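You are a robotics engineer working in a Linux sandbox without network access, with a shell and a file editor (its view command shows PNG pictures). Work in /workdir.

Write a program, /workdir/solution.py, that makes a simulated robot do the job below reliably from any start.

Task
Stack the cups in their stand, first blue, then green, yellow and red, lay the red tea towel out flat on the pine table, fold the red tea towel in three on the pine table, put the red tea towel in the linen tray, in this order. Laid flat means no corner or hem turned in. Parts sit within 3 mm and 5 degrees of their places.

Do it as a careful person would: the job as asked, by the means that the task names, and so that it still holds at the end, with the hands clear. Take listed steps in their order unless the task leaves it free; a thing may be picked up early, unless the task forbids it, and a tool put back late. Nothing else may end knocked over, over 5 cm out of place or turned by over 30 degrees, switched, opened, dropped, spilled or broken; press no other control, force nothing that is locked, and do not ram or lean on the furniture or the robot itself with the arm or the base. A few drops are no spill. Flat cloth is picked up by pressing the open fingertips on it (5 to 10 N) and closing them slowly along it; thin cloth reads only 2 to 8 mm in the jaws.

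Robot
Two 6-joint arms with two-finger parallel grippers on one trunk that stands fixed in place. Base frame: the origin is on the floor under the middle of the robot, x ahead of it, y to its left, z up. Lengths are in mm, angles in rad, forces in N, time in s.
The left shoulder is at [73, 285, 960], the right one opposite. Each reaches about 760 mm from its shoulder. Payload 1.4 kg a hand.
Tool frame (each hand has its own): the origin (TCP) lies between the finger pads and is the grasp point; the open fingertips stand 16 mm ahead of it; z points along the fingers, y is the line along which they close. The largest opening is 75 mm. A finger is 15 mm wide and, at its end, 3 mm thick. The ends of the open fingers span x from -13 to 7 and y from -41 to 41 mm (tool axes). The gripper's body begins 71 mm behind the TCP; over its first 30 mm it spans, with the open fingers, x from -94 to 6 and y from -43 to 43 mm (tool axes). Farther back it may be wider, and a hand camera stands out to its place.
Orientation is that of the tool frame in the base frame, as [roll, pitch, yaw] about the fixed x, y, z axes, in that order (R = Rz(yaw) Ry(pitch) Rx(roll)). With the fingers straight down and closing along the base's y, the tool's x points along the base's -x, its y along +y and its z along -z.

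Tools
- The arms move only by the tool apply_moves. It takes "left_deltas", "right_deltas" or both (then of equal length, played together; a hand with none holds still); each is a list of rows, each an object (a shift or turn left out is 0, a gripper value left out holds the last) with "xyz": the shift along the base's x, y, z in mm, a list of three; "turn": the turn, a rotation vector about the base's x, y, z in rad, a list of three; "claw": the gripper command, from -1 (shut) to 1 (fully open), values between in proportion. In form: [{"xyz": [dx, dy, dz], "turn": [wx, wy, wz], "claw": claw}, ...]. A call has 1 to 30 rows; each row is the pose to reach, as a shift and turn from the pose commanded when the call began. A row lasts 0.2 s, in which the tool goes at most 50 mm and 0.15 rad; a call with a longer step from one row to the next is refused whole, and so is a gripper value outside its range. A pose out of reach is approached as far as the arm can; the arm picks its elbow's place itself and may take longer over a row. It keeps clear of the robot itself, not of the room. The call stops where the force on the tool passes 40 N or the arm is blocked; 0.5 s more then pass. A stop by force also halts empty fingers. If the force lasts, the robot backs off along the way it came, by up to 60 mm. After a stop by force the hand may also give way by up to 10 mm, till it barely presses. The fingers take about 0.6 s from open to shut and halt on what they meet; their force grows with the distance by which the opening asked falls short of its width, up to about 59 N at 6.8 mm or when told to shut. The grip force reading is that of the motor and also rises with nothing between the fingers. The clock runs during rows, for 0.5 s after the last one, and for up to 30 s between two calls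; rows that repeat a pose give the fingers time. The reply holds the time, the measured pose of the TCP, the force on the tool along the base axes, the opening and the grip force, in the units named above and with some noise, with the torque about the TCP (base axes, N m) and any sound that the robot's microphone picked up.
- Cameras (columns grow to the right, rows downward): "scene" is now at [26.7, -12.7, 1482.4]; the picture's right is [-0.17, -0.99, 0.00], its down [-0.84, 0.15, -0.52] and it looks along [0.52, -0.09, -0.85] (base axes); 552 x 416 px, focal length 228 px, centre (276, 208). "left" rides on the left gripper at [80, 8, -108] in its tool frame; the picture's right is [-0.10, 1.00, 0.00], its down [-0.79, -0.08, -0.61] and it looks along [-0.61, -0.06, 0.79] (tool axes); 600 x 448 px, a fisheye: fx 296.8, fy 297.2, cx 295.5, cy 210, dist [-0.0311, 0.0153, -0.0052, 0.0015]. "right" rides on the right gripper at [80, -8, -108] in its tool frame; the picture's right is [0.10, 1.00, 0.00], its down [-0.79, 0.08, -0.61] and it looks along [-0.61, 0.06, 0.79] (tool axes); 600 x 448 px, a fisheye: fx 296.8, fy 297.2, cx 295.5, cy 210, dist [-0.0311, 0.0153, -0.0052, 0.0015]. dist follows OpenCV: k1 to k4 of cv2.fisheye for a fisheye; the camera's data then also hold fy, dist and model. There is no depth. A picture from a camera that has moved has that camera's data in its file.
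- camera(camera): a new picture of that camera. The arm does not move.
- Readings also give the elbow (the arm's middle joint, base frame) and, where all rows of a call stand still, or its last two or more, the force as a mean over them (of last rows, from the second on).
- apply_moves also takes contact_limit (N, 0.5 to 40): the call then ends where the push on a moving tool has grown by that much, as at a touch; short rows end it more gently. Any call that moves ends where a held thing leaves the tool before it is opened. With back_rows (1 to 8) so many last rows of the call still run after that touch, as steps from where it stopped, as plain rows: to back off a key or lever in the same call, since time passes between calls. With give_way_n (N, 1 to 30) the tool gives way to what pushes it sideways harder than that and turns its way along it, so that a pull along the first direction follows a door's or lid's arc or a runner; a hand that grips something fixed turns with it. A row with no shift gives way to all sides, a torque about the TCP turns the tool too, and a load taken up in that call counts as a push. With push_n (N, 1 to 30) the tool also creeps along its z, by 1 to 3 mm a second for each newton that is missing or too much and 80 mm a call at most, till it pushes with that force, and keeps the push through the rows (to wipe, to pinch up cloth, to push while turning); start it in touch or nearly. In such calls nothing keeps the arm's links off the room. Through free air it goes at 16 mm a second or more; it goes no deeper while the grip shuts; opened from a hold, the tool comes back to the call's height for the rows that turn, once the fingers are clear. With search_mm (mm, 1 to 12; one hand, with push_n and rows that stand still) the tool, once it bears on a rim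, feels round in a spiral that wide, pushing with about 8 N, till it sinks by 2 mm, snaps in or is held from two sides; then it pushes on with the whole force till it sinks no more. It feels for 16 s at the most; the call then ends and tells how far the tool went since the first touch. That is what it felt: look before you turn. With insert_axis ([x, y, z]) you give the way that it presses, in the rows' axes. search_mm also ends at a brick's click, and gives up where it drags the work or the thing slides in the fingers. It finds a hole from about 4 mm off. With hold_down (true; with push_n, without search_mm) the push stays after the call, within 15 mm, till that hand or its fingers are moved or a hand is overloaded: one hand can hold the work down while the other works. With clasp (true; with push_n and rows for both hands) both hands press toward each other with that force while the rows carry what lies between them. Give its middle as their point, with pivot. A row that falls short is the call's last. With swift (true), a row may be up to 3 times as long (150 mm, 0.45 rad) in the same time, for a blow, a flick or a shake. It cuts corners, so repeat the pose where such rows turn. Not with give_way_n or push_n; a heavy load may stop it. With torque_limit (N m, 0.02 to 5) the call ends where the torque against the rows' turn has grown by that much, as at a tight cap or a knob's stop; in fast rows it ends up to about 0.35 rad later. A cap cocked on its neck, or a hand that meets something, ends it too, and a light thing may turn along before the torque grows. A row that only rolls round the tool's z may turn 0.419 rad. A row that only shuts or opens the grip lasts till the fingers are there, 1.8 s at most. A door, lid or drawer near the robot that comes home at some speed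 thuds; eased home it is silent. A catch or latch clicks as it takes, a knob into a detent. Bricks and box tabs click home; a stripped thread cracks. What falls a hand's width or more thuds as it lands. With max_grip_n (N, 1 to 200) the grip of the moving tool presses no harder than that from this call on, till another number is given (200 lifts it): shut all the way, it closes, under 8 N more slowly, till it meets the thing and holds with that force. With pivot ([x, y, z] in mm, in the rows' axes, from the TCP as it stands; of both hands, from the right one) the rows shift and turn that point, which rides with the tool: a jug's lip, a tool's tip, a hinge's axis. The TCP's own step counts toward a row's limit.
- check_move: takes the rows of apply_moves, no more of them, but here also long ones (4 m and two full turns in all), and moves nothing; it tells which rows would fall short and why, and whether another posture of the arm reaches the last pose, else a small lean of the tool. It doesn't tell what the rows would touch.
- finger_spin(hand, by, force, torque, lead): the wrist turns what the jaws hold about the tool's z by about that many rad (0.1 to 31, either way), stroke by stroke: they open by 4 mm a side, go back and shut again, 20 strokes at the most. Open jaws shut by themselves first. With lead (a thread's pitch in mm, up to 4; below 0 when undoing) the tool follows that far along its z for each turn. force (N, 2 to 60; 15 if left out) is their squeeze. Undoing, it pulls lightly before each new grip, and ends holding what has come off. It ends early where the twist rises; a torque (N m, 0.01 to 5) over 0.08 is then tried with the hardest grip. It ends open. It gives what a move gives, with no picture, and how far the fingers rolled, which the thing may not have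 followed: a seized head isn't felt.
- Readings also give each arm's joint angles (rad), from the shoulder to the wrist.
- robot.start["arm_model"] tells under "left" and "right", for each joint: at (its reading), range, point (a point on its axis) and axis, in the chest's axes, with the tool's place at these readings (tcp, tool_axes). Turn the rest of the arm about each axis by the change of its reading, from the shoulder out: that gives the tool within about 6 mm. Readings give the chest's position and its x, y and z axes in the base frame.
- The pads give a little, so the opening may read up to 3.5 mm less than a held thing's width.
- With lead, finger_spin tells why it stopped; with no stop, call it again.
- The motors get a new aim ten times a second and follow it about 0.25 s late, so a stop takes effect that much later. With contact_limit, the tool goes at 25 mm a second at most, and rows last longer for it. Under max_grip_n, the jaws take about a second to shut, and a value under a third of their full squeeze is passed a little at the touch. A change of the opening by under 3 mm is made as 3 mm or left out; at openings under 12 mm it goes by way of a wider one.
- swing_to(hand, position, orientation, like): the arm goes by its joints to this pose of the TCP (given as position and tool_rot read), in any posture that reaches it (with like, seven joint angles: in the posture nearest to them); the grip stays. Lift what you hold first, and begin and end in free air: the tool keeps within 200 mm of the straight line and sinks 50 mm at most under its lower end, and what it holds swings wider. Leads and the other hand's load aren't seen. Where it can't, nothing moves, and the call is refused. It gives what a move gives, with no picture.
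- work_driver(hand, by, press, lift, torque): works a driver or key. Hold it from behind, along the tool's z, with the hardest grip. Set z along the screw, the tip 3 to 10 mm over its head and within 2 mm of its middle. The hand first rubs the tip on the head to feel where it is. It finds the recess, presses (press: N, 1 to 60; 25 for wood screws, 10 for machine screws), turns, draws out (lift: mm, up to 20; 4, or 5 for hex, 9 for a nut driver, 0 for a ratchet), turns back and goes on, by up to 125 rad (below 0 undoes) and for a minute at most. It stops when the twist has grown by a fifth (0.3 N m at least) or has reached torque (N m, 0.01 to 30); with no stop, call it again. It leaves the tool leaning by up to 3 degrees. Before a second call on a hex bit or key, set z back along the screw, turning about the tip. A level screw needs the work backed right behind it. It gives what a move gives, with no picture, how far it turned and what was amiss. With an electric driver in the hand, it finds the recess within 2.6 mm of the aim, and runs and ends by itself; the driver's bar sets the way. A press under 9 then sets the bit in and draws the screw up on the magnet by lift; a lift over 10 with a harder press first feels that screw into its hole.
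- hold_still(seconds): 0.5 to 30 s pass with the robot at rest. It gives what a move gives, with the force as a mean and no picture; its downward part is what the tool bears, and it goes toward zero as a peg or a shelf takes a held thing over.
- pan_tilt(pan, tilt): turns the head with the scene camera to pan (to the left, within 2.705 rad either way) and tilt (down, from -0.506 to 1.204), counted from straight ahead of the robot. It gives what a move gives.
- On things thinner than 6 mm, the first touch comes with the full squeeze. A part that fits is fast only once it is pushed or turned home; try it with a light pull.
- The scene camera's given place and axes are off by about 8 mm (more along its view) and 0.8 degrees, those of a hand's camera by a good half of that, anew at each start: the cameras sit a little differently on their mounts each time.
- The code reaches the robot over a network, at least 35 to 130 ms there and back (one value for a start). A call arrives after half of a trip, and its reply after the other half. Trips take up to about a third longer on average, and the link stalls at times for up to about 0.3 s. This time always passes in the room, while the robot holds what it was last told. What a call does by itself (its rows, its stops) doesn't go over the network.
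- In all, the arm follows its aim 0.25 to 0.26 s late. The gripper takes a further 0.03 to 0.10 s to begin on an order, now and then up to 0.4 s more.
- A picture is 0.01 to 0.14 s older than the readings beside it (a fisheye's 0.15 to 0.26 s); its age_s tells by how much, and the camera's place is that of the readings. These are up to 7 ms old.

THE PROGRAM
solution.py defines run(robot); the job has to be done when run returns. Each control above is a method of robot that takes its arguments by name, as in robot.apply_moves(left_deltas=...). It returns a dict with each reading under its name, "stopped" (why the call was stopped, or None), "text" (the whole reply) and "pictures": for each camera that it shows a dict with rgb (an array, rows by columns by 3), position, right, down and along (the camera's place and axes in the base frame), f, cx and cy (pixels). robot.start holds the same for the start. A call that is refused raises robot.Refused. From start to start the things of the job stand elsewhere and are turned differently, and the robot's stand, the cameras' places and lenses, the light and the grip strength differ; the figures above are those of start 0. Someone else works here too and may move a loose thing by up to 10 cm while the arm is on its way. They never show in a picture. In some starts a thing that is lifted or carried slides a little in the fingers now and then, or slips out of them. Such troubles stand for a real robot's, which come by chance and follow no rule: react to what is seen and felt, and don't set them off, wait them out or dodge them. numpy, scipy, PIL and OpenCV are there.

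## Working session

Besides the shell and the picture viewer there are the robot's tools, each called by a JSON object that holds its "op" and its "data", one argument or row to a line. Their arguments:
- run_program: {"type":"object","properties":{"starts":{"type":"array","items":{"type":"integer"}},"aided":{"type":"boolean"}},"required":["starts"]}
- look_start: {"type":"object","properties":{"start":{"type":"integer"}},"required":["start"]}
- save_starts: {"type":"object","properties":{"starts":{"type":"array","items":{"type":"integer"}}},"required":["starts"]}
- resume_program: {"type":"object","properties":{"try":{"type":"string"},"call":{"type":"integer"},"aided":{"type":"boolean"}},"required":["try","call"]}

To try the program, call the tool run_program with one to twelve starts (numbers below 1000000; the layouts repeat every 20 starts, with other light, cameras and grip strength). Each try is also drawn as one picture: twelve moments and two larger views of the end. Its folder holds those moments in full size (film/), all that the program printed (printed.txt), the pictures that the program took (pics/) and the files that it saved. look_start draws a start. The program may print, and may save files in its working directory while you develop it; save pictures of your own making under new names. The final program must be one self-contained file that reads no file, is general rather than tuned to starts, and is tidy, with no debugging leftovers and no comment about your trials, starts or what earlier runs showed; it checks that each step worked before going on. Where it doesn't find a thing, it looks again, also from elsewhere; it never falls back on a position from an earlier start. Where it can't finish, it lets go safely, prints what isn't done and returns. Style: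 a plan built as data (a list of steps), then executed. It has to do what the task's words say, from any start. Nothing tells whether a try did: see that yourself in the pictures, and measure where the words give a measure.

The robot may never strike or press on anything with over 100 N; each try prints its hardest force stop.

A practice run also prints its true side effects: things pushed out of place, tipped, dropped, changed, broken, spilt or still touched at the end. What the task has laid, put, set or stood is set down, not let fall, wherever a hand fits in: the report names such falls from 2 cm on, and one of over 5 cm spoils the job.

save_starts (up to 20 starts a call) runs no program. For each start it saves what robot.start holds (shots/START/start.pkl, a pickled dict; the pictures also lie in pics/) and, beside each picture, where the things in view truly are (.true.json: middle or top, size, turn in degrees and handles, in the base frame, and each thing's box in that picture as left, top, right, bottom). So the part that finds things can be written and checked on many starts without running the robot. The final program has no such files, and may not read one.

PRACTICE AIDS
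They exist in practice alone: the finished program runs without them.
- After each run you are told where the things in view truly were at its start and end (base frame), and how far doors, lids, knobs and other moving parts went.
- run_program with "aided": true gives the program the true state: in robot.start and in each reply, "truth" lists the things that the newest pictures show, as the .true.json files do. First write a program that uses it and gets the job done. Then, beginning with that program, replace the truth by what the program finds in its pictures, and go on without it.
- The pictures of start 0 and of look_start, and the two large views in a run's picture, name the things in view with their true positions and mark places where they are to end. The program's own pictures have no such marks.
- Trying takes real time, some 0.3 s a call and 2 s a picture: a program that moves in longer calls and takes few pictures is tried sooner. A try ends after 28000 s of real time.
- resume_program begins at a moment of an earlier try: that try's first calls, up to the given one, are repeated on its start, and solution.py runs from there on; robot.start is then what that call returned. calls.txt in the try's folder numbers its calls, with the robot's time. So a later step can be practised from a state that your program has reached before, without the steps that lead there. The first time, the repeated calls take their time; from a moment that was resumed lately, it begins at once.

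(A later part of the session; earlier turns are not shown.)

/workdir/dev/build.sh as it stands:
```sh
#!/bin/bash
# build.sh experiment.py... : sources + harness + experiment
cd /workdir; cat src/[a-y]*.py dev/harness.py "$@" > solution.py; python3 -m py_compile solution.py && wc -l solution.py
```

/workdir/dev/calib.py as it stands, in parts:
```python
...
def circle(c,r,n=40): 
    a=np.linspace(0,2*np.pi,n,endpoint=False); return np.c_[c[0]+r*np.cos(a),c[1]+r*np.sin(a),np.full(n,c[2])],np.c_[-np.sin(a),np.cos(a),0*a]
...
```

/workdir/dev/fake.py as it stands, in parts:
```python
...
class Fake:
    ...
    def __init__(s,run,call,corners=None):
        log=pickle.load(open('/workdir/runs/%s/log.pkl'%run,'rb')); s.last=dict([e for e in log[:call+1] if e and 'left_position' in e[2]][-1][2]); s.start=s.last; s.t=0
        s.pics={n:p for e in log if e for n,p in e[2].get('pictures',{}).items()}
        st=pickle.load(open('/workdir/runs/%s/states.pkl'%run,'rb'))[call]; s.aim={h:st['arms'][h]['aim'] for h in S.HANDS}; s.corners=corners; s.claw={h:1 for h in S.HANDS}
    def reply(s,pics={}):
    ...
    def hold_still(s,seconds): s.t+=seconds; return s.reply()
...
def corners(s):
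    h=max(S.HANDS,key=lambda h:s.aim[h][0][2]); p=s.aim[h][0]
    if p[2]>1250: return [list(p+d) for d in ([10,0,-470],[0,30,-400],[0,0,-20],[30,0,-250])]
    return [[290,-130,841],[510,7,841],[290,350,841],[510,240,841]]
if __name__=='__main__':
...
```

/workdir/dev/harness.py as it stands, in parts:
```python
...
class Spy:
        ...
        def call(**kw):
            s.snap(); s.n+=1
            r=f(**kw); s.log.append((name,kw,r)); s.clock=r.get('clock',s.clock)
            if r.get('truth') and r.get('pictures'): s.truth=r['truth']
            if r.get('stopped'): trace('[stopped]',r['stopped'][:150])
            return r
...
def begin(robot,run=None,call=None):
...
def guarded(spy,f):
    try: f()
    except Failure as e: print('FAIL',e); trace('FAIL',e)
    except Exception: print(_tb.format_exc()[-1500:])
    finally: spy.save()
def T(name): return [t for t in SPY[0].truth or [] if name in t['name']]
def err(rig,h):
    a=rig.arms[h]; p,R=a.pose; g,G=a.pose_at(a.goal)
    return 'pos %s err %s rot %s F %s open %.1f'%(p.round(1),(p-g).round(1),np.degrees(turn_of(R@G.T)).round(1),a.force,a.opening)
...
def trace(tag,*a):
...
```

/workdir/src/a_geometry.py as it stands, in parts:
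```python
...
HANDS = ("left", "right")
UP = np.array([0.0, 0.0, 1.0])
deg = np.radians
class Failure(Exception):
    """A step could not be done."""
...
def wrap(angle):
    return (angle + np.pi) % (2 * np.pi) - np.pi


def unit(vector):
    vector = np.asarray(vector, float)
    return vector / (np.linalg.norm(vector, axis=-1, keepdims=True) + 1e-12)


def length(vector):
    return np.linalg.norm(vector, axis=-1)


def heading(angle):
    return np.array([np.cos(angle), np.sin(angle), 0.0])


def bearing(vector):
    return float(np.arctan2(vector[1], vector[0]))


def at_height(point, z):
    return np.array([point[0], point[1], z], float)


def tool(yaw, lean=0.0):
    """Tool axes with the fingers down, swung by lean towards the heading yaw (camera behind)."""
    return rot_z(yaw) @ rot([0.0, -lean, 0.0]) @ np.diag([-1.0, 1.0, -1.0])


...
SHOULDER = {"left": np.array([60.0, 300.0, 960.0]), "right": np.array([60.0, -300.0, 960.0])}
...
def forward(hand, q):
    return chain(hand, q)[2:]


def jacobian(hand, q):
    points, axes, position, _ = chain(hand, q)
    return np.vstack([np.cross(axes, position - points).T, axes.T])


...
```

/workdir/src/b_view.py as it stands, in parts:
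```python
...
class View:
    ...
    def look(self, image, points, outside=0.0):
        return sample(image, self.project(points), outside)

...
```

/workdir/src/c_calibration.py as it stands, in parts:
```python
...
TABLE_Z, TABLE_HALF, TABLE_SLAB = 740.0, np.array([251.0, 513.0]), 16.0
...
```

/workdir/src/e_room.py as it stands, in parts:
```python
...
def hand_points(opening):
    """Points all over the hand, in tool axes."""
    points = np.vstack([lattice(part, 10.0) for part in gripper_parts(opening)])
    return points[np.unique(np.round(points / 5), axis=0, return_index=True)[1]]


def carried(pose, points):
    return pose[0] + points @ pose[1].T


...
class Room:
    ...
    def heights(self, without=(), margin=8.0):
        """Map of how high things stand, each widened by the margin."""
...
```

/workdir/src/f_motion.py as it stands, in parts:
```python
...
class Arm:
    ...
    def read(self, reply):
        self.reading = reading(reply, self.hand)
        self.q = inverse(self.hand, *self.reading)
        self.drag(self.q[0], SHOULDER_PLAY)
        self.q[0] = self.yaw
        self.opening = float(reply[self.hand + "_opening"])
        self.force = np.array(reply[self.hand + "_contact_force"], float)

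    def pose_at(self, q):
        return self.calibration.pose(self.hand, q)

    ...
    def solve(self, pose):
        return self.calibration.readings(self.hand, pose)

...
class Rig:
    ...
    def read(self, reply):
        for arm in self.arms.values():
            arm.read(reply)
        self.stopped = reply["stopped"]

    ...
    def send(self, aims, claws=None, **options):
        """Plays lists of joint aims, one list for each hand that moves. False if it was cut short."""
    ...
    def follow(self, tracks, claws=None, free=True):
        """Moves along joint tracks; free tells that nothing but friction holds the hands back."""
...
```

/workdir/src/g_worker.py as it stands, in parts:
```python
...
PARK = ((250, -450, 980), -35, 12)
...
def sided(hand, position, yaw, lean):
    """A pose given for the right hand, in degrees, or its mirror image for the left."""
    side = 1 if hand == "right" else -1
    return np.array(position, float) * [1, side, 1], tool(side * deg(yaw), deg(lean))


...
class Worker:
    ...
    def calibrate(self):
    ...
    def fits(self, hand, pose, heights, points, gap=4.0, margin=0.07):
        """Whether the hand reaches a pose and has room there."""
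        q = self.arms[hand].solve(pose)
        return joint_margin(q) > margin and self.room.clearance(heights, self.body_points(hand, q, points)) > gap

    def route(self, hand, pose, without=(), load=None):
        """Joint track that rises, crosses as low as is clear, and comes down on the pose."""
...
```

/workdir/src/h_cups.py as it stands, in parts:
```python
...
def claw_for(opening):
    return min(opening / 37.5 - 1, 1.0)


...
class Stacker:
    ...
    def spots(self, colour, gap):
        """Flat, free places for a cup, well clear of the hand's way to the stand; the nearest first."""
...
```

View /workdir/view/m.png

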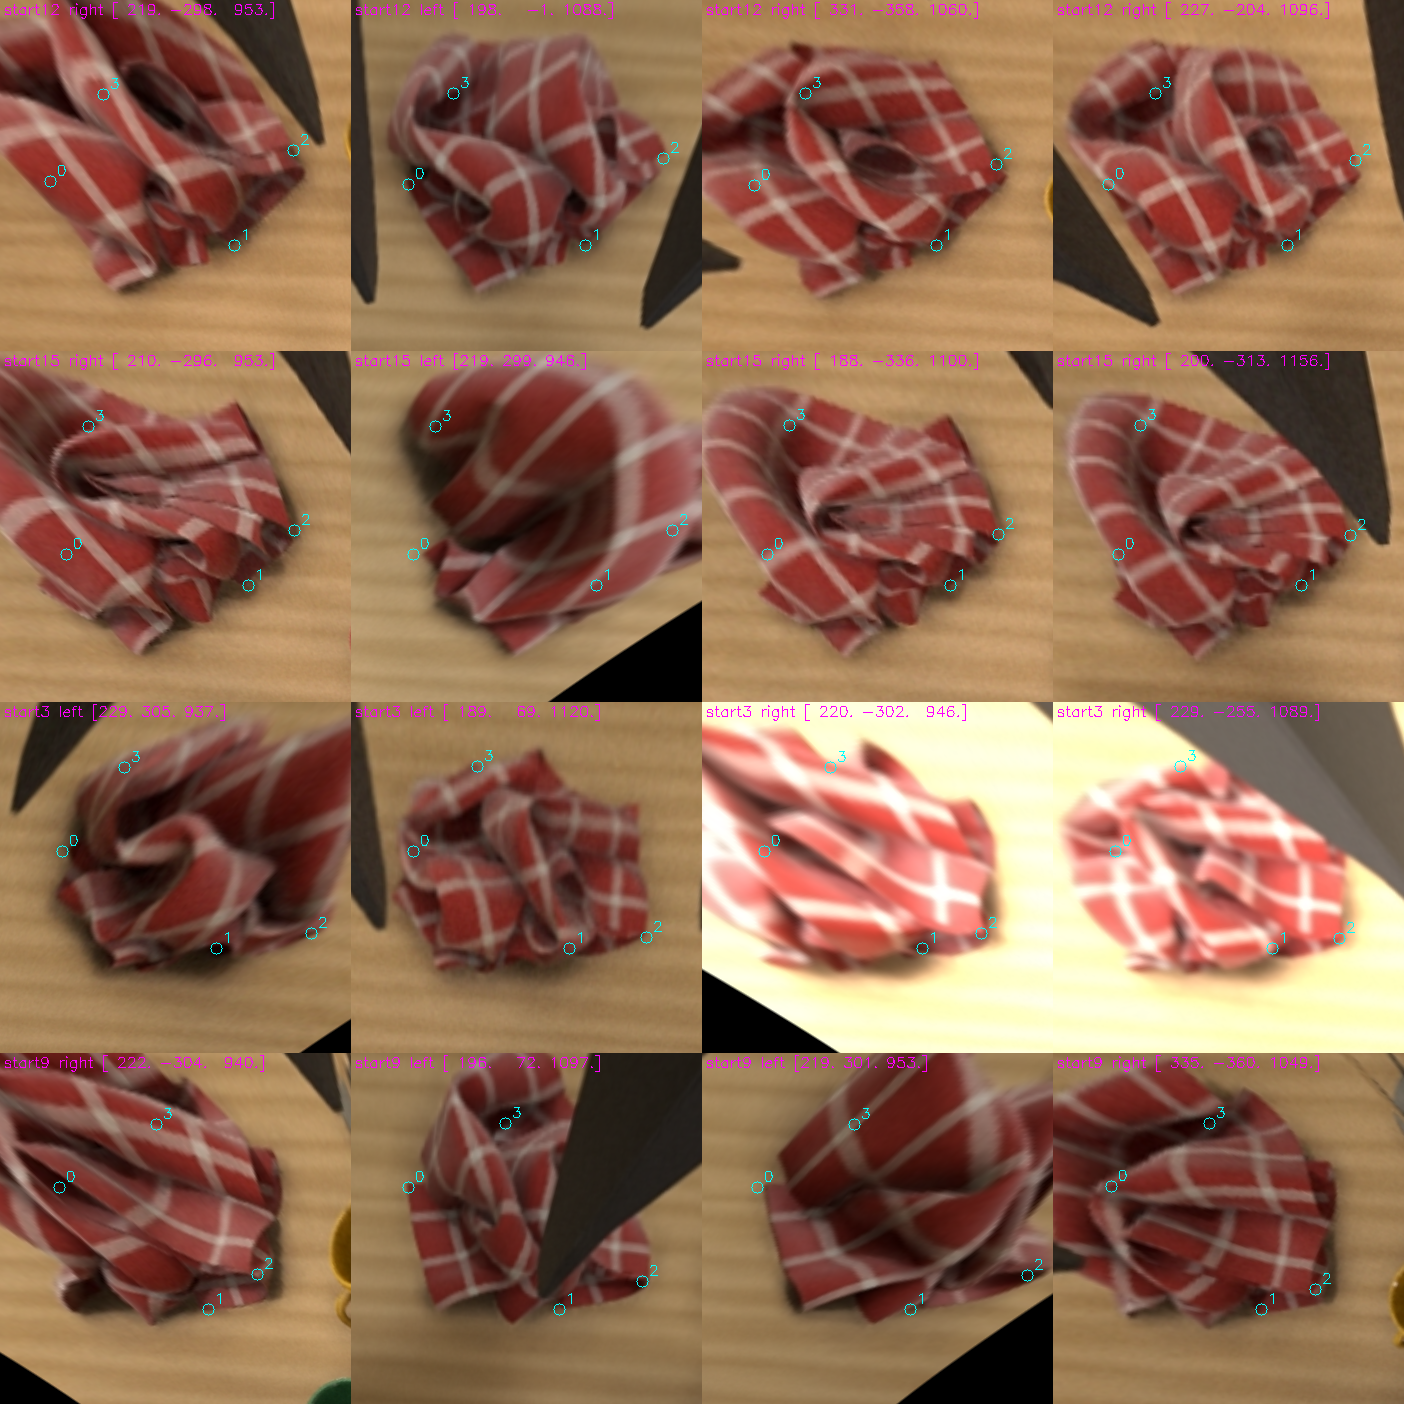

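```bash
cd /workdir; python3 - <<'E'
import json,glob,numpy as np,cv2
ims=[]
for s in range(20):
    d=json.load(open(glob.glob('shots/%d/pics/*scene.true.json'%s)[0])); d=d if isinstance(d,list) else d.get('things',d)
    if s==0:
        for x in d: print({k:v for k,v in x.items() if k!='box'})
    im=np.full((230,340,3),255,np.uint8)
    P=lambda p:(int(170-p[1]/4),int(225-p[0]/4))
    for x in d:
        n=x['name']
        if 'towel' in n: cv2.polylines(im,[np.array([P(c) for c in x['corners']])],True,(0,0,255),1); continue
        c=x.get('middle') or x.get('centre') or x.get('top'); sz=x.get('size')
        if c is None or sz is None or not any(k in n for k in('table','tray','board','cup','stand')): continue
        a=np.radians(x.get('turn_deg',x.get('turn',0)) or 0); R=np.array([[np.cos(a),-np.sin(a)],[np.sin(a),np.cos(a)]])
        pts=[np.array(c[:2])+R@(np.array(k)*sz[:2]/2) for k in((1,1),(1,-1),(-1,-1),(-1,1))]
        cv2.polylines(im,[np.array([P(p) for p in pts])],True,(255,0,0) if 'stand' in n else (0,140,0) if 'cup' in n else (0,0,0),1)
    for y in(300,-300): cv2.circle(im,P((60,y)),3,(0,0,0),-1)
    cv2.putText(im,str(s),(160,222),0,0.5,(0,0,0),1); ims.append(im)
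cv2.imwrite('view/m.png',np.vstack([np.hstack(ims[k:k+4]) for k in range(0,20,4)]))
E
```

```text
{'name': 'wire cup stand', 'centre': [656.0, -487.0, 815.0], 'size': [80.0, 80.0, 151.0], 'yaw': 39.0, 'tilt': 0, 'foot_top_z': [740.0, 891.0]}
{'name': 'stacking cup', 'centre': [338.0, -213.0, 763.0], 'size': [74.0, 54.0, 46.0], 'yaw': 86.0, 'tilt': 0, 'foot_top_z': [740.0, 786.0]}
{'name': 'stacking cup', 'centre': [354.0, -429.0, 771.0], 'size': [74.0, 54.0, 46.0], 'yaw': -179.0, 'tilt': 0, 'foot_top_z': [748.0, 794.0]}
{'name': 'stacking cup', 'centre': [563.0, -304.0, 763.0], 'size': [74.0, 54.0, 46.0], 'yaw': -60.0, 'tilt': 0, 'foot_top_z': [740.0, 786.0]}
{'name': 'stacking cup', 'centre': [480.0, -477.0, 771.0], 'size': [74.0, 54.0, 46.0], 'yaw': -153.0, 'tilt': 0, 'foot_top_z': [748.0, 794.0]}
{'name': 'red tea towel', 'centre': [451.0, -102.0, 758.0], 'corners': [[410.0, -202.0, 754.0], [517.0, -193.0, 741.0], [514.0, -12.0, 743.0], [377.0, -35.0, 750.0]], 'top_z': 801.0, 'own_corners': [[479.0, -13.0, 745.0], [389.0, -134.0, 741.0], [410.0, -197.0, 757.0], [550.0, -56.0, 742.0]], 'lies_open': 0.22}
{'name': 'pine table', 'top': [514.0, -120.0, 740.0], 'size': [1010.0, 489.0], 'yaw': -90.0}
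{'name': 'linen tray', 'top': [480.0, 245.0, 746.0], 'size': [188.0, 338.0], 'yaw': -90.0}
{'name': 'draining board', 'centre': [419.0, -491.0, 744.0], 'size': [190.0, 180.0, 8.0], 'yaw': -99.0, 'tilt': 0, 'foot_top_z': [740.0, 748.0]}
{'name': 'linen tray', 'centre': [480.0, 245.0, 757.0], 'size': [200.0, 350.0, 35.0], 'yaw': -90.0, 'tilt': 0, 'foot_top_z': [740.0, 775.0]}
```

View /workdir/view/m.png

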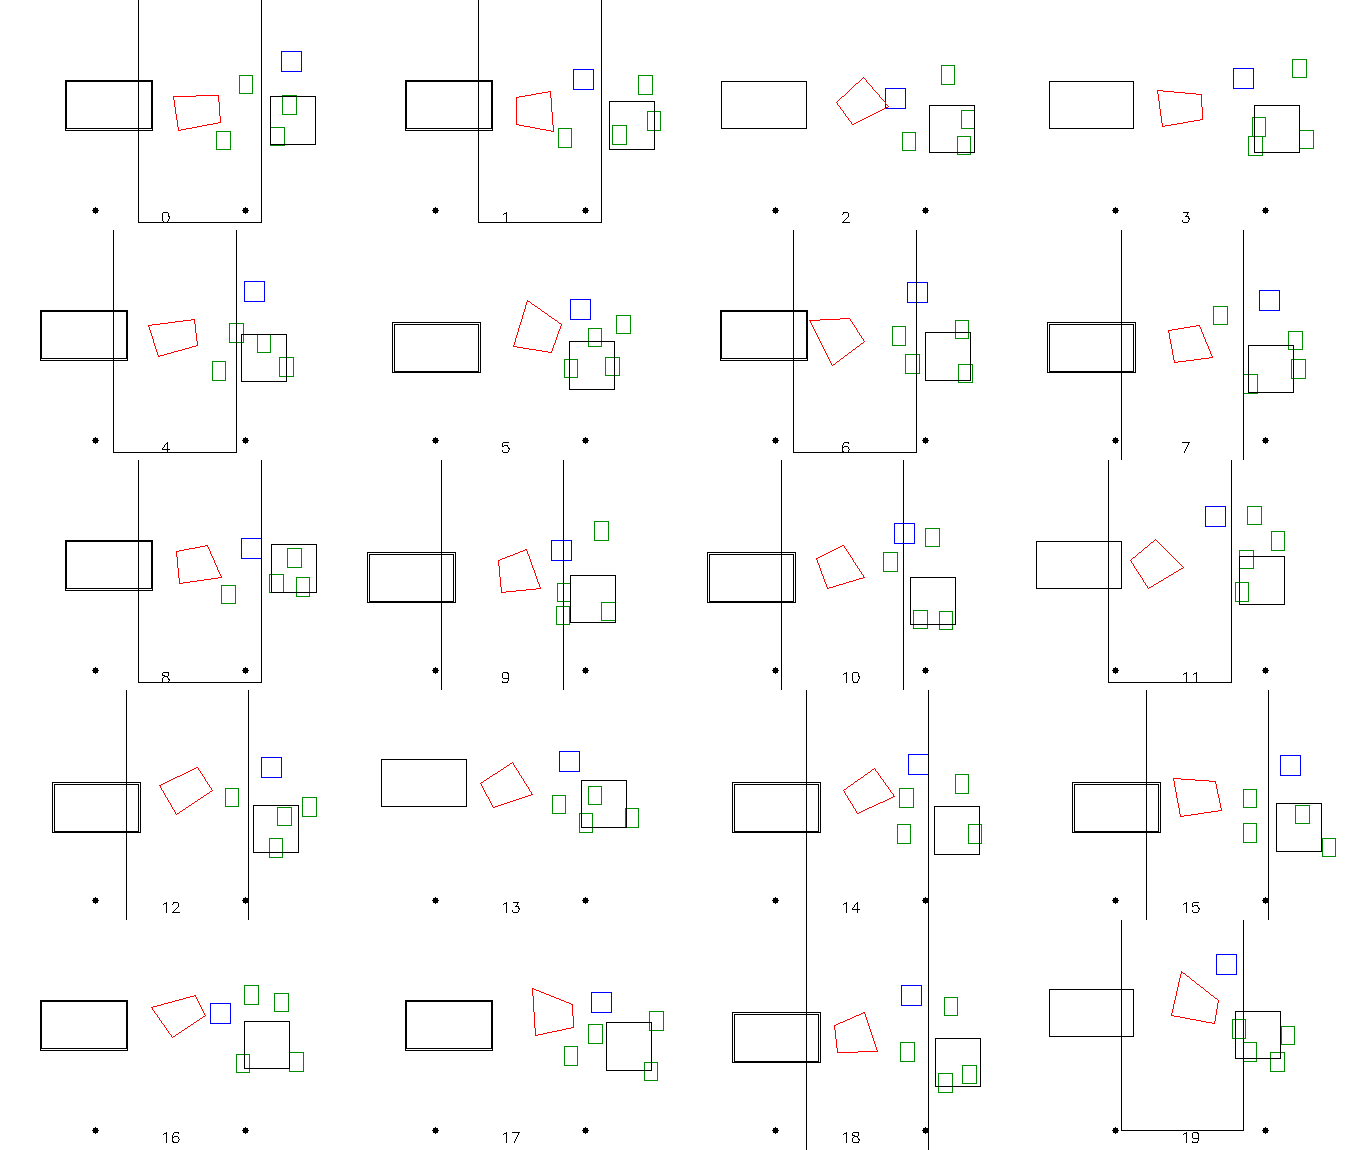

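```bash
cd /workdir; cat src/h_cups.py | sed -n 1,290p
```

```text
# ---------------------------------------------------------------- stacking the cups

HANDLE_GRIP = np.array([45.0, 0.0, 29.0]), tool(np.pi, deg(55))
HANDLE_OPENING, HANDLE_BACK, BODY_GRIP_HEIGHT = 36.0, 26.0, 33.0
HANDLE_WIDTHS, BODY_WIDTHS = (2.5, 10.0), (47.0, 59.0)
HOVER = STAND_HEIGHT + 12


def claw_for(opening):
    return min(opening / 37.5 - 1, 1.0)


def pose_on(body, grip):
    """World pose of a grip that is given in a body's axes."""
    return body.world(grip[0]), body.axes @ grip[1]


def grip_of(body, pose):
    return body.local(pose[0]), body.axes.T @ pose[1]


def body_in(pose, grip):
    """Where a body is that a hand at this pose holds by this grip."""
    axes = pose[1] @ grip[1].T
    return Body(pose[0] - axes @ grip[0], axes)


def load_of(grip):
    return (CUP_HULL - grip[0]) @ grip[1]


def upright(cup):
    return Body(cup.world(23 * UP) - 23 * UP, rot_z(cup.yaw), cup.match)


class Stacker:
    """Puts cups into the stand. The wires leave room only for a cup held by its handle, so a cup
    whose handle is out of reach, or that stands in the hand's way, is first set down elsewhere."""

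    def __init__(self, worker, hand="right"):
        self.worker, self.rig, self.hand = worker, worker.rig, hand
        self.arm = worker.arms[hand]
        self.stacked = []

    @property
    def room(self):
        return self.worker.room

    def seat(self, gap, height):
        """A cup on the stand's axis with its handle in the given gap between the wires."""
        stand = self.room.stand
        return Body(at_height(stand.position, TABLE_Z + height), rot_z(stand.yaw + gap * np.pi / 2))

    def seat_height(self):
        return STAND_FLOOR + CUP_PITCH * len(self.stacked)

    def way_in_free(self, gap, heights):
        poses = [pose_on(self.seat(gap, height), HANDLE_GRIP) for height in (self.seat_height() - 4, HOVER + 10)]
        poses += [shifted(pose, HANDLE_BACK * self.seat(gap, 0).axes[:, 0]) for pose in poses]
        return all(self.worker.fits(self.hand, pose, heights, hand_points(HANDLE_OPENING), 2.0) for pose in poses)

    def in_the_way(self, gap, colour):
        """The things that keep the hand from lowering this cup through a gap; None if it is out of reach."""
        loose = set(self.room.cups) - set(self.stacked) - {colour} | {"towel"}
        fixed = {"stand", colour, *self.stacked}
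        if not self.way_in_free(gap, self.room.heights(loose | fixed)):
            return None
        return [name for name in sorted(loose) if not self.way_in_free(gap, self.room.heights(loose - {name} | fixed, 12.0))]

    def choose_gap(self, colour):
        def cost(gap):
            blocking = self.in_the_way(gap, colour)
            if blocking is None:
                return np.inf
            handle = self.seat(gap, 0).axes[:, 0]
            turn = abs(wrap(bearing(-handle) - bearing(self.room.stand.position - SHOULDER[self.hand])))
            other = self.stacked and handle @ self.room.cups[self.stacked[-1]].axes[:, 0] < 0.7
            return 2 * turn + 0.5 * len(blocking) + 2 * ("towel" in blocking) + 3 * bool(other)

        gap = min(range(4), key=cost)
        if cost(gap) == np.inf:
            raise Failure("the stand is out of reach")
        return gap

    def handle_free(self, cup, heights):
        """Whether the hand can come at the cup's handle and lift it."""
        pose = pose_on(cup, HANDLE_GRIP)
        poses = pose, shifted(pose, HANDLE_BACK * cup.axes[:, 0]), shifted(pose, 130 * UP)
        return cup.tilt < deg(6) and all(
            self.worker.fits(self.hand, pose, heights, hand_points(HANDLE_OPENING), 5.0, 0.12) for pose in poses)

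    def body_grips(self, cup, heights):
        """Grips from above that keep the fingers off the handle and have room, the best first."""
        grips = []
        for turn, lean in product(deg([-40, -25, -10, 10, 25, 40, 130, 145, 160, 180, 200, 215, 230]), deg([0, 12, 24, 36, 45])):
            grip = BODY_GRIP_HEIGHT * UP, tool(turn, lean)
            pose = pose_on(cup, grip)
            if self.arm.reaches(shifted(pose, 55 * UP), 0.05) and self.worker.fits(self.hand, pose, heights, hand_points(75.0)):
                grips.append((lean + 0.2 * np.abs(self.arm.solve(pose)[4:]).sum(), grip))
        return [grip for _, grip in sorted(grips, key=lambda entry: entry[0])]

    def spots(self, colour, gap):
        """Flat, free places for a cup, well clear of the hand's way to the stand; the nearest first."""
        room, seat = self.room, self.seat(gap, 0)
        spots = room.table.grid(20.0, 45.0).reshape(-1, 3)
        heights = room.heights({colour}, 52.0)
        free = heights[room.cells(spots)] <= TABLE_Z
        if room.board:
            spots[room.board.outside(spots) < -32, 2] = BOARD_TOP
            free |= (spots[:, 2] == BOARD_TOP) & (heights[room.cells(spots)] <= BOARD_TOP)
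        along, aside = seat.local(spots)[:, :2].T
        free &= (length(spots - seat.position) > 130) & ((along < 0) | (along > 290) | (np.abs(aside) > 95))
        spots = spots[free & (length((spots - SHOULDER[self.hand])[:, :2]) < 580)]
        return spots[np.argsort(length(spots - room.cups[colour].position))]

    def plan_move(self, colour, gap):
        """A grip on the cup's body, and a place from where its handle can be taken."""
        cup, heights = self.room.cups[colour], self.room.heights({colour}, 12.0)
        grips = self.body_grips(cup, heights) or self.body_grips(cup, self.room.heights({colour}, 4.0))
        for turns in ((0, 25, -25), (50, -50, 75, -75)):
            for spot, turn in product(self.spots(colour, gap), deg(turns)):
                place = Body(spot, rot_z(bearing(SHOULDER[self.hand] - spot) + turn))
                if not self.handle_free(place, heights):
                    continue
                for grip in grips:
                    pose = pose_on(place, grip)
                    if self.arm.reaches(shifted(pose, 45 * UP), 0.07) and self.worker.fits(self.hand, pose, heights, hand_points(75.0)):
                        return grip, place
        raise Failure("no way to take the %s cup" % colour)

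    def see_cup(self, colour, doubt, least=0.55):
        """Measures a cup anew with the hand's camera; False if it is not where it was."""
        view, old = self.rig.look(self.hand), self.room.cups[colour]
        cup = fit_cup(old, colour, view, doubt, tilt=0.1 if doubt else 0.04)
        trace("see", colour, view, old, cup)
        if cup.match < least:
            return False
        self.room.cups[colour] = cup if cup.tilt > deg(5) else upright(cup)
        return True

    def holds(self, widths):
        return not self.rig.stopped and widths[0] < self.arm.opening < widths[1]

    def let_go(self, back=(0, 0, 0)):
        """Opens the hand and takes it up from where it is."""
        self.worker.grip(self.hand, max(self.arm.claw, claw_for(self.arm.opening + 30)))
        pose = shifted(self.arm.pose, back)
        self.rig.move(self.hand, pose, shifted(pose, 55 * UP), step=14.0)

    def set_down(self, colour, grip, place):
        """Carries the cup to a place and stands it there; False if it was lost on the way."""
        pose = pose_on(place, grip)
        carried_there = self.worker.travel(self.hand, shifted(pose, 22 * UP), {colour}, load_of(grip))
        self.room.cups[colour] = place
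        return carried_there and self.rig.move(self.hand, shifted(pose, -4 * UP), step=7.0, free=False)

    def move_cup(self, colour, gap):
        grip, place = self.plan_move(colour, gap)
        self.worker.travel(self.hand, shifted(pose_on(self.room.cups[colour], grip), 55 * UP), claw=1.0)
        if not self.see_cup(colour, 12.0):
            return False
        cup = self.room.cups[colour]
        pose = pose_on(cup, grip)
        self.rig.move(self.hand, shifted(pose, 40 * UP), pose, step=14.0)
        self.rig.settle(self.hand, 2.5, 1)
        grip = grip_of(cup, self.arm.pose)
        trace("grip", self.worker.grip(self.hand, -1.0))
        done = self.holds(BODY_WIDTHS) and self.set_down(colour, grip, place)
        trace("down", done, self.arm.opening, self.arm.pose[0] - pose_on(place, grip)[0])
        self.let_go()
        return done and self.see_cup(colour, 8.0)

    def take_handle(self, colour):
        """Pinches the cup's handle and lifts it; returns the grip, or None."""
        def before():
            cup = upright(self.room.cups[colour])
            return shifted(pose_on(cup, HANDLE_GRIP), HANDLE_BACK * cup.axes[:, 0])

        self.worker.travel(self.hand, shifted(before(), 115 * UP), claw=1.0)
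        if not self.see_cup(colour, 12.0):
            return None
        self.rig.move(self.hand, shifted(before(), 80 * UP), before(), step=20.0, claw=claw_for(HANDLE_OPENING))
        if not self.see_cup(colour, 0.0):
            return None
        cup = upright(self.room.cups[colour])
        self.rig.move(self.hand, pose_on(cup, HANDLE_GRIP), step=8.0)
        self.rig.settle(self.hand, 2.0, 2)
        grip = grip_of(cup, self.arm.pose)
        trace("pinch", self.worker.grip(self.hand, -1.0), grip[0])
        if not self.holds(HANDLE_WIDTHS):
            self.let_go(HANDLE_BACK * cup.axes[:, 0])
            return None
        self.rig.move(self.hand, shifted(self.arm.pose, 30 * UP), step=10.0)
        return grip[0] * [1, 0, 1], HANDLE_GRIP[1]

    def see_held(self, colour, grip, view):
        """The grip as the picture shows it, for the cup may have slid or tipped in the fingers."""
        fits = []
        for pitch in deg([0, 9, -9, 20, -20, 32]):
            guess = body_in(view.tool, (grip[0], rot([0, pitch, 0]) @ grip[1]))
            fits.append(fit_body(guess, np.r_[2.5, 1.5, 2.0, 0.03, 0.05, 1e-4], [view], cup_marks(colour), (6.0, 3.0, 1.5), grip[0]))
            if fits[-1].match > 0.85:
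                break
        cup = max(fits, key=lambda fit: fit.match)
        trace("held", grip_of(cup, view.tool)[0], np.degrees(turn_of(grip_of(cup, view.tool)[1] @ HANDLE_GRIP[1].T)), len(fits))
        return cup

    def see_stand(self, view, held, gap, doubt):
        """Measures the stand by its wires; False if it is not where it was. The lowest cup, which
        the ring in the base centres, tells the stand's distance better than a picture does."""
        hidden = [held.world(CUP_BODY)] + [self.room.cups[name].world(CUP_MOUTH) for name in self.stacked[-1:]]
        shifts = box(np.arange(-doubt, doubt + 0.1, 1.5), np.arange(-doubt, doubt + 0.1, 0.5), [0])
        stand = fit_wires(self.seat(gap, 0), [view], hidden, shifts, deg([0.0] if self.stacked else np.arange(-5, 5.1, 1.25)))
        trace("both", "", view, held, held, self.room.stand, stand)
        if stand.match < 0.15:
            return False
        if self.stacked:
            off = stand.local(self.room.cups[self.stacked[0]].position)[0]
            stand.position = stand.world([off - np.clip(off, -0.7, 0.7), 0, 0])
        self.room.stand = Body(stand.position, stand.axes @ rot_z(-gap * np.pi / 2))
        return True

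    def insert(self, colour, grip, gap):
        """Lowers the held cup between the wires; False if it was lost or could not go in."""
        def over(height, back=0.0):
            seat = self.seat(gap, height)
            return shifted(pose_on(seat, grip), back * seat.axes[:, 0])

        if not self.worker.travel(self.hand, over(HOVER), {colour}, load_of(grip)):
            return False
        for doubt in (9.0, 3.0, 3.0):
            view = self.rig.look(self.hand)
            held = self.see_held(colour, grip, view)
            if held.match < 0.5 or not self.see_stand(view, held, gap, doubt):
                return False
            grip = grip_of(held, view.tool)
            miss = self.seat(gap, HOVER).local(held.position)
            trace("miss", miss, np.degrees(held.tilt))
            if length(miss[:2]) < 2.5 and held.tilt < deg(2):
                break
            self.rig.move(self.hand, over(HOVER), step=8.0)
        height = self.seat_height()
        if not self.rig.move(self.hand, over(HOVER - 25), over(height + 11), step=9.0):
            return False
        self.rig.settle(self.hand)
        trace("above", self.seat(gap, height + 11).local(body_in(self.arm.pose, grip).position))
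        self.rig.move(self.hand, over(height - 3), step=4.0, free=False)
        for _ in range(3):
            miss = self.seat(gap, height).local(body_in(self.arm.pose, grip).position)
            trace("seated", miss, self.arm.force)
            if length(miss[:2]) < 1.2 and miss[2] < 3:
                break
            self.rig.follow({self.hand: [self.arm.goal]}, free=False)
        self.room.cups[colour] = Body(at_height(body_in(self.arm.pose, grip).position, TABLE_Z + height), self.seat(gap, 0).axes)
        self.worker.grip(self.hand, claw_for(HANDLE_OPENING))
        self.rig.move(self.hand, over(height, HANDLE_BACK), over(height + 60, HANDLE_BACK + 20), step=12.0)
        view = self.rig.look(self.hand)
        trace("see", colour, view, self.room.cups[colour], fit_cup(self.room.cups[colour], colour, view, 0.0, tilt=0.04))
        self.rig.move(self.hand, over(HOVER, HANDLE_BACK + 20), step=20.0)
        self.stacked.append(colour)
        return True

    def stack(self, colour):
        for _ in range(8):
            gap = self.choose_gap(colour)
            blocking = self.in_the_way(gap, colour)
            trace("stack", colour, gap, blocking)
            if "towel" in blocking:
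                raise Failure("towel in the way")
            if blocking or not self.handle_free(self.room.cups[colour], self.room.heights({colour})):
                if not self.move_cup((blocking + [colour])[0], gap):
                    self.search()
                continue
            grip = self.take_handle(colour)
            if grip is None:
                self.search()
                continue
            if self.insert(colour, grip, gap):
                return
            self.rig.look(self.hand); self.rig.look("scene")
            raise Failure("insert failed")

    def search(self):
        self.worker.travel(self.hand, sided(self.hand, *SURVEY[0]), claw=1.0)
        views = self.worker.tour([self.hand], SURVEY[3:] + (PARK,))
        for colour in set(CUP_CHROMA) - set(self.stacked):
            self.room.cups[colour] = find_cup(colour, views, self.room.table) or self.room.cups[colour]
            trace("found", colour, self.room.cups[colour])
```

```bash
cd /workdir; cat > src/i_pinching.py <<'E'


# ---------------------------------------------------------------- handling cloth

OTHER = {"left": "right", "right": "left"}
SIDE = {"left": 1, "right": -1}
FINGER_END = np.array([2.0, 0.0, 16.0])
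TOUCH_Z = TABLE_Z + 6
JOINT_STIFFNESS = 1000 * np.array([80.0, 80.0, 80.0, 10.0, 10.0, 10.0])
PINCH_FORCE, PINCH_OPENING, HELD_OPENING = 7.0, 32.0, 0.8
POSTURES = sorted(product(deg(np.arange(0, 121, 6)), deg(np.arange(-24, 118, 3))),
                  key=lambda posture: 0.8 * posture[0] ** 2 + posture[1] ** 2)


def level(vector):
    return np.asarray(vector, float) * [1, 1, 0]


class Pincher:
    """Takes hold of cloth and moves it. A spot is a place for the fingertips and a heading
    for the hand, whose fingers close across that heading."""

    def __init__(self, worker):
        self.worker, self.rig, self.arms = worker, worker.rig, worker.arms
        self.spots = {}
        self.heights = None

    def mind_room(self):
        self.heights = self.worker.room.heights({"towel"}, 8.0)
        self.heights[self.heights <= TABLE_Z] = TABLE_Z - 8

    def posture(self, hand, spot, most=np.pi, margin=0.09):
        """Joint angles that put the fingertips on a spot, as upright and as true to its heading
        as the reach and the room allow; None if there are none."""
        point, yaw = spot
        turn = wrap(bearing(point - SHOULDER[hand]) - yaw)
        for toe, lean in POSTURES:
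            if toe <= min(most, abs(turn) + 0.1):
                axes = tool(yaw + np.sign(turn) * toe, lean)
                pose = point - axes @ FINGER_END + 5 * abs(np.sin(lean)) * UP, axes
                if self.worker.fits(hand, pose, self.heights, hand_points(PINCH_OPENING), 2.0, margin):
                    return self.arms[hand].solve(pose)
        return None

    def can_pinch(self, hand, spot, most=deg(45)):
        return self.posture(hand, (at_height(spot[0], TOUCH_Z), spot[1]), most, 0.12) is not None

    def fingertips(self, hand):
        return carried(self.arms[hand].pose, FINGER_END)

    def track(self, hand, spot):
        q = self.posture(hand, spot)
        if q is None:
            raise Failure("the %s hand cannot reach %s" % (hand, np.round(spot[0])))
        return q

    def glide(self, *stages, step=22.0, opening=None, free=True):
        """Takes the fingertips along straight lines through the stages, each a spot for every hand."""
        tracks = {hand: [self.arms[hand].goal] for hand in stages[0]}
        for stage in stages:
            parts = int(max(length(spot[0] - self.spots[hand][0]) for hand, spot in stage.items()) / 45) + 1
            for share in np.linspace(0, 1, parts + 1)[1:]:
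                goals = {hand: self.track(hand, [a + share * (b - a) for a, b in zip(self.spots[hand], spot)])
                         for hand, spot in stage.items()}
                rows = max(max(length(forward(hand, q)[0] - forward(hand, tracks[hand][-1])[0]) / step,
                               np.abs(q - tracks[hand][-1]).max() / (0.006 * step)) for hand, q in goals.items())
                for hand, q in goals.items():
                    tracks[hand] += list(np.linspace(tracks[hand][-1], q, max(round(rows), 1) + 1)[1:])
            self.spots.update(stage)
        claws = None if opening is None else {hand: [claw_for(opening)] for hand in tracks}
        return self.rig.follow({hand: track[1:] for hand, track in tracks.items()}, claws, free)

    def moved(self, hands, shift):
        return {hand: (self.spots[hand][0] + shift, self.spots[hand][1]) for hand in hands}

    def hover(self, spots, height=110.0):
        """Brings the open hands over the spots."""
        self.spots.update({hand: (at_height(point, TOUCH_Z + height), yaw) for hand, (point, yaw) in spots.items()})
        tracks = {}
        for hand in spots:
            pose = self.arms[hand].pose_at(self.track(hand, self.spots[hand]))
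            tracks[hand] = self.worker.route(hand, pose)
        self.rig.follow(tracks, {hand: [1.0] for hand in spots})

    def press(self, hands, force):
        """Presses the fingertips down where they were last sent, without letting them slide."""
        aims = {}
        for hand in hands:
            arm = self.arms[hand]
            arm.goal = self.track(hand, self.spots[hand])
            aim, give = arm.aims([arm.goal])[0][0], jacobian(hand, arm.goal)[:3].T @ (-force * UP) / JOINT_STIFFNESS
            aims[hand] = [aim + share * give for share in (0, 0.35, 0.7, 1)]
        return self.rig.send(aims)

    def work_fingers(self, hands, openings):
        return self.rig.call([{hand: (self.arms[hand].aim, claw_for(opening)) for hand in hands} for opening in openings], {})

    def pinch(self, spots, opening=PINCH_OPENING, force=PINCH_FORCE, rows=4):
        """Presses the fingertips on the cloth and shuts them slowly; returns the hands that hold some."""
        def over(height):
            return {hand: (at_height(point, TOUCH_Z + height), yaw) for hand, (point, yaw) in spots.items()}

        self.glide(over(70), opening=opening)
        self.glide(over(8), step=13.0, free=False)
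        self.spots.update(over(0))
        self.press(spots, force)
        trace("pressed", *[err(self.rig, hand) for hand in spots])
        self.work_fingers(spots, np.linspace(opening, 0, rows + 1)[1:])
        trace("pinched", *[err(self.rig, hand) for hand in spots])
        return self.holding(spots)

    def holding(self, hands):
        return [hand for hand in hands if self.arms[hand].opening > HELD_OPENING]

    def let_go(self, hands, back=(0, 0, 0), force=0.0):
        """Opens the hands, pressing the cloth smooth if a force is given, and takes them up."""
        if force:
            self.press(hands, force)
        self.work_fingers(hands, [PINCH_OPENING / 2, PINCH_OPENING + 4])
        self.glide(self.moved(hands, np.add(back, 25 * UP)), self.moved(hands, np.add(back, 110 * UP)), step=18.0)

    def park(self, hands=HANDS):
        self.rig.follow({hand: self.worker.route(hand, sided(hand, *PARK)) for hand in hands}, {hand: [1.0] for hand in hands})

    def abreast(self, x, y, z, span, toe=0.0):
        """Spots for both hands, side by side."""
        return {hand: (np.array([x, y + SIDE[hand] * span / 2, z], float), -SIDE[hand] * toe) for hand in HANDS}

    def stretch(self, most):
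        """Parts the hands till the cloth between them pulls; returns how far apart they then are."""
        def apart():
            return length(self.fingertips("left") - self.fingertips("right"))

        while True:
            sent = length(self.spots["left"][0] - self.spots["right"][0])
            trace("stretch", sent, apart(), self.arms["left"].force, self.arms["right"].force, self.arms["left"].opening, self.arms["right"].opening)
            if sent - apart() > 16 or sent > most or len(self.holding(HANDS)) < 2:
                return apart()
            self.glide({hand: (self.spots[hand][0] + [0, 16 * SIDE[hand], 0], self.spots[hand][1]) for hand in HANDS},
                       step=16.0, free=False)
E
cat > dev/tw.py <<'E'

# ---- towel experiment helpers (truth-driven)
L,W=420.,260.
START=int((_os.getcwd().split('start')[-1]).split('_')[0]) if 'start' in _os.getcwd() else int(_os.environ.get('V',0))
FAKE='fake' in _sys.argv[0]
def towel(w,cam='scene',quiet=False):
    v=w.rig.look(cam); t=T('towel')
    if not t: trace('towel none'); return None
    t=t[0]; c=np.array(t['own_corners'],float)
    if not quiet: trace('towel',cam,t['lies_open'],t['top_z'],c.round().astype(int).tolist(),'sides',length(c-np.roll(c,-1,0)).round())
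    return c
def wait(w,s): w.rig.read(w.rig.robot.hold_still(seconds=s))
def lane(w):
    room=w.room; x0=room.table.centre[0]-TABLE_HALF[0]+5
    h=room.heights({'towel'},0.0); g=room.grid; m=(h>TABLE_Z+3)&(g[...,0]>x0)&(g[...,0]<x0+450); ys=g[m][:,1]; ty=room.table.centre[1]
    lo=ys[ys<ty+60].max(); hi=ys[ys>ty+60].min()
    yc=np.clip(0,lo+180,hi-155) if hi-lo>335 else (lo+hi)/2+12
    trace('lane',x0,lo,hi,yc); return x0,float(yc)
def corner_spot(c,k,inset=17):
    u=unit(level(c[(k+1)%4]-c[k])); v=unit(level(c[(k+3)%4]-c[k])); return c[k]+inset*1.41*unit(u+v)
def take(P,spots,look=True,**kw):
    P.hover(spots)
    if look:
        for h in spots: towel(P.worker,h,True)
    return P.pinch(spots,**kw)
def take_pair(P,pl,pr,**kw):
    phi=wrap(bearing(pl-pr)-np.pi/2); trace('pair',pl,pr,np.degrees(phi))
    got=take(P,{'left':(pl,phi),'right':(pr,phi)},**kw)
    P.glide(P.moved(HANDS,45*UP),step=12.0); trace('lifted',[P.arms[h].opening for h in HANDS])
    return len(P.holding(HANDS))==2
def abandon(P):
    P.let_go(HANDS); P.park()
def trail(P,holder,x0,yc,hang):
    s=SIDE[holder]; w=P.worker; x=x0+105; yaw=-s*deg(60)
    top=TABLE_Z+hang
    P.glide({holder:(np.array([x+40,yc,top+90]),yaw)},{holder:(np.array([x,yc-s*130,top+50]),yaw)},step=26.0)
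    w.rig.look(OTHER[holder]); c=towel(w); k=c[:,2].argmin()
    P.glide({holder:(np.array([x,yc-s*130,top]),yaw)},{holder:(np.array([x,yc+s*150,top-250]),yaw)},step=20.0)
    c=towel(w); k=(c[:,1]*s).argmin(); return k,c[k]
def hand_over(P,x0,yc,holder='left',**kw):
    w=P.worker; hang=390
    for _ in range(5):
        catcher=OTHER[holder]; s=SIDE[holder]
        k,tip=trail(P,holder,x0,yc,hang); way=unit(level(P.fingertips(holder)-tip))
        if not take(P,{catcher:(tip+22*way,bearing(way))},**kw):
            P.let_go([catcher]); P.park([catcher]); trace('MISS'); continue
        span=length(P.fingertips('left')-P.fingertips('right'))
        P.glide(P.moved([catcher],40*UP),step=14.0)
        P.glide(P.abreast(x0+150,yc+80,1040,min(span,400) if hang>400 else 230,deg(50)))
        g=P.stretch(500) if hang>400 else 0; towel(w)
        if len(P.holding(HANDS))==2 and g>420: return k,g,catcher
        if not P.holding([catcher]):
            trace('SLIP'); P.let_go([catcher]); P.park([catcher]); continue
        P.glide({catcher:(np.array([x0+140,yc-s*40,1230]),s*deg(60)),holder:(np.array([x0+140,yc+s*170,1080]),-s*deg(50))})
        P.let_go([holder],(0,s*60,-30)); P.park([holder]); holder=catcher; hang=470
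    raise Failure('hand over')
def crown(P,x0,yc,g):
    y=yc-120+g/2
    def at(x,z):
        st=P.abreast(x,y,z,g,deg(50)); st['left'][0][2]=max(z,800); return st
    P.glide(at(x0+290,1020),at(x0+290,965),at(x0+60,760),step=20.0)
    P.let_go(HANDS); P.park()
def lay(P,x0,yc,span=W-34,**kw):
    w=P.worker; xf=x0+25+L
    P.glide(P.abreast(x0+170,yc,1000,span-50),P.abreast(xf-90,yc,1215,span-30))
    g=P.stretch(330); trace('span',g)
    if len(P.holding(HANDS))<2:
        trace('LOST'); P.glide(P.abreast(x0+200,yc,1000,g),P.abreast(x0+100,yc,800,g)); abandon(P); return
    P.glide(P.abreast(xf,yc,1200,g)); wait(w,1.5); towel(w)
    P.glide(P.abreast(xf,yc,TOUCH_Z+L-40,g),P.abreast(x0+75,yc,TOUCH_Z+25,g),P.abreast(x0+40,yc,TOUCH_Z+2,g),step=18.0); towel(w)
    P.spots.update(P.abreast(x0+40,yc,TOUCH_Z,g)); P.let_go(HANDS,**kw); P.park()
def side_pair(c,far=False):
    """the nearer (or farther) short side's corners: left, right"""
    a=min([(0,3),(1,2)],key=lambda p:c[list(p),0].mean()*(-1 if far else 1)); return a if c[a[0],1]>c[a[1],1] else a[::-1]
def flatten(P,x0,yc,**kw):
    w=P.worker; c=towel(w)
    for _ in range(3):
        if take(P,{'left':(c.mean(0)+[-20,25,0],deg(-30))},False,opening=50.0): break
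    P.glide(P.moved(['left'],100*UP))
    k,g,catcher=hand_over(P,x0,yc,**kw); crown(P,x0,yc,g); c=towel(w)
    A=c[:,1].argmin(); B={0:3,3:0,1:2,2:1}[A]
    pr=c[A]+24*unit(unit(level(c[B]-c[A]))+unit(level(c[(A+2)%4]-c[A])))
    if not take_pair(P,corner_spot(c,B),pr,**kw): trace('MISS'); abandon(P)
    else: lay(P,x0,yc,force=3.0)
    for n in range(3):
        c=towel(w)
        if T('towel')[0]['lies_open']>0.93 and not FAKE: return c
        i,j=side_pair(c,True)
        if not all(P.can_pinch(h,(corner_spot(c,k),0.0)) for h,k in zip(HANDS,(i,j))): i,j=side_pair(c)
        if take_pair(P,corner_spot(c,i),corner_spot(c,j),**kw): lay(P,x0,yc,force=3.0)
        else: trace('MISS'); abandon(P)
    return towel(w)
E
cat > dev/e10.py <<'E'
def run(robot):
    spy,w=begin(robot,'013_start12',27) if FAKE else begin(robot)
    def f():
        if not FAKE: w.calibrate()
        P=Pincher(w); P.mind_room(); x0,yc=lane(w)
        rows={12:4,15:2,3:6,9:4,0:2,1:6,8:4,7:1}.get(START%20,4); trace('rows',rows)
        flatten(P,x0,yc,rows=rows)
    guarded(spy,f)
E
python3 - <<'E'
import re
s=open('/workdir/dev/fake.py').read()
s=s.replace("    return [[290,-130,841],[510,7,841],[290,350,841],[510,240,841]]","""    if p[2]>850 and s.claw[h]<0:
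        k=-1 if h=='left' else 1
        return [[p[0],p[1]+k*260,741],[p[0]+40,p[1]+k*200,741],list(p),[p[0]-30,p[1]+k*100,760]]
    if s.t>s.crown: return [[300,130,741],[690,130,741],[690,-130,741],[300,-130,741]]
    return [[300,-120,741],[510,240,741],[300,350,741],[510,7,741]]""").replace("s.corners=corners;","s.corners=corners; s.crown=230;")
open('/workdir/dev/fake.py','w').write(s)
E
dev/build.sh dev/tw.py dev/e10.py; time python3 dev/fake.py 013_start12 27 9000 | grep -v "pressed\|pinched\|stretch" | cut -c1-200
```

```text
1847 solution.py
FAIL the left hand cannot reach [301. 328. 754.]
27 0s lane 213.38 -218.0 198.0 0.0
27 0s rows 2
28 0s towel scene 0 0 [[300, -120, 741], [510, 240, 741], [300, 350, 741], [510, 7, 741]] sides [417. 237. 402. 245.]
37 17s towel scene 0 0 [[304, -384, 741], [344, -324, 741], [304, -124, 1197], [274, -224, 760]] sides [ 72. 499. 449. 164.]
39 22s towel scene 0 0 [[300, -120, 741], [510, 240, 741], [300, 350, 741], [510, 7, 741]] sides [417. 237. 402. 245.]
49 39s towel scene 0 0 [[359, -68, 741], [399, -8, 741], [359, 192, 1054], [329, 92, 760]] sides [ 72. 374. 312. 164.]
56 51s towel scene 0 0 [[324, 117, 786], [314, 147, 856], [314, 117, 1236], [344, 117, 1006]] sides [ 77. 381. 232. 221.]
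58 56s towel scene 0 0 [[300, -120, 741], [510, 240, 741], [300, 350, 741], [510, 7, 741]] sides [417. 237. 402. 245.]
62 65s FAIL the left hand cannot reach [301. 328. 754.]

real	0m1.667s
user	0m1.569s
sys	0m0.190s
```

```bash
cd /workdir; python3 - <<'E'
s=open('/workdir/dev/fake.py').read()
s=s.replace("h=max(S.HANDS,key=lambda h:s.aim[h][0][2]); p=s.aim[h][0]","h=max(S.HANDS,key=lambda h:s.aim[h][0][2]-1000*s.claw[h]); p=s.aim[h][0]").replace("s.crown=230","s.crown=100")
open('/workdir/dev/fake.py','w').write(s)
E
time python3 dev/fake.py 013_start12 27 19000 | grep -v "pressed\|pinched\|stretch" | cut -c1-150
```

```text
FAIL the left hand cannot reach [288. 177. 771.]
27 0s lane 213.38 -218.0 198.0 0.0
27 0s rows 2
28 0s towel scene 0 0 [[300, -120, 741], [510, 240, 741], [300, 350, 741], [510, 7, 741]] sides [417. 237. 402. 245.]
37 17s towel scene 0 0 [[304, -384, 741], [344, -324, 741], [304, -124, 1197], [274, -224, 760]] sides [ 72. 499. 449. 164.]
39 22s towel scene 0 0 [[318, -115, 741], [358, -55, 741], [318, 145, 890], [288, 45, 760]] sides [ 72. 252. 166. 164.]
49 39s towel scene 0 0 [[359, -68, 741], [399, -8, 741], [359, 192, 1054], [329, 92, 760]] sides [ 72. 374. 312. 164.]
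56 51s towel scene 0 0 [[324, 118, 787], [314, 148, 857], [314, 118, 1237], [344, 118, 1007]] sides [ 77. 381. 232. 221.]
58 56s towel scene 0 0 [[320, 106, 741], [360, 46, 741], [320, -154, 969], [290, -54, 760]] sides [ 72. 306. 233. 164.]
74 80s towel scene 0 0 [[355, 81, 741], [395, 141, 741], [355, 341, 1050], [325, 241, 760]] sides [ 72. 370. 308. 164.]
79 96s towel scene 0 0 [[300, -120, 741], [510, 240, 741], [300, 350, 741], [510, 7, 741]] sides [417. 237. 402. 245.]
79 96s pair [486.7  12.7 741. ] [311.8 -99.1 741. ] -57.42
87 107s lifted [2.0, 2.0]
93 120s span 354.98
96 123s towel scene 0 0 [[639, -85, 741], [679, -25, 741], [639, 175, 1215], [609, 75, 760]] sides [ 72. 516. 467. 164.]
96 123s FAIL the left hand cannot reach [288. 177. 771.]

real	0m2.554s
user	0m2.383s
sys	0m0.215s
```

```bash
cd /workdir; python3 - <<'E'
s=open('/workdir/src/i_pinching.py').read()
s=s.replace('''        q = self.posture(hand, spot)
        if q is None:
            raise Failure("the %s hand cannot reach %s" % (hand, np.round(spot[0])))
        return q
''','''        for rise in (0, 20, 45):
            q = self.posture(hand, (spot[0] + rise * UP, spot[1]))
            if q is not None:
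                return q
        raise Failure("the %s hand cannot reach %s" % (hand, np.round(spot[0])))
''')
open('/workdir/src/i_pinching.py','w').write(s)
E
dev/build.sh dev/tw.py dev/e10.py; time python3 dev/fake.py 013_start12 27 19000 | grep -v "pressed\|pinched\|stretch\|towel" | cut -c1-150
```

```text
1848 solution.py
27 0s lane 213.38 -218.0 198.0 0.0
27 0s rows 2
79 96s pair [486.7  12.7 741. ] [311.8 -99.1 741. ] -57.42
87 107s lifted [2.0, 2.0]
93 120s span 354.98
104 139s pair [673.1 113.1 741. ] [ 673.1 -113.1  741. ] 0.0
112 150s lifted [2.0, 2.0]
119 164s span 354.56
130 183s pair [673.1 113.1 741. ] [ 673.1 -113.1  741. ] 0.0
138 195s lifted [2.0, 2.0]
145 208s span 354.56
156 227s pair [673.1 113.1 741. ] [ 673.1 -113.1  741. ] 0.0
164 239s lifted [2.0, 2.0]
171 253s span 354.56

real	0m6.352s
user	0m6.244s
sys	0m0.242s
```

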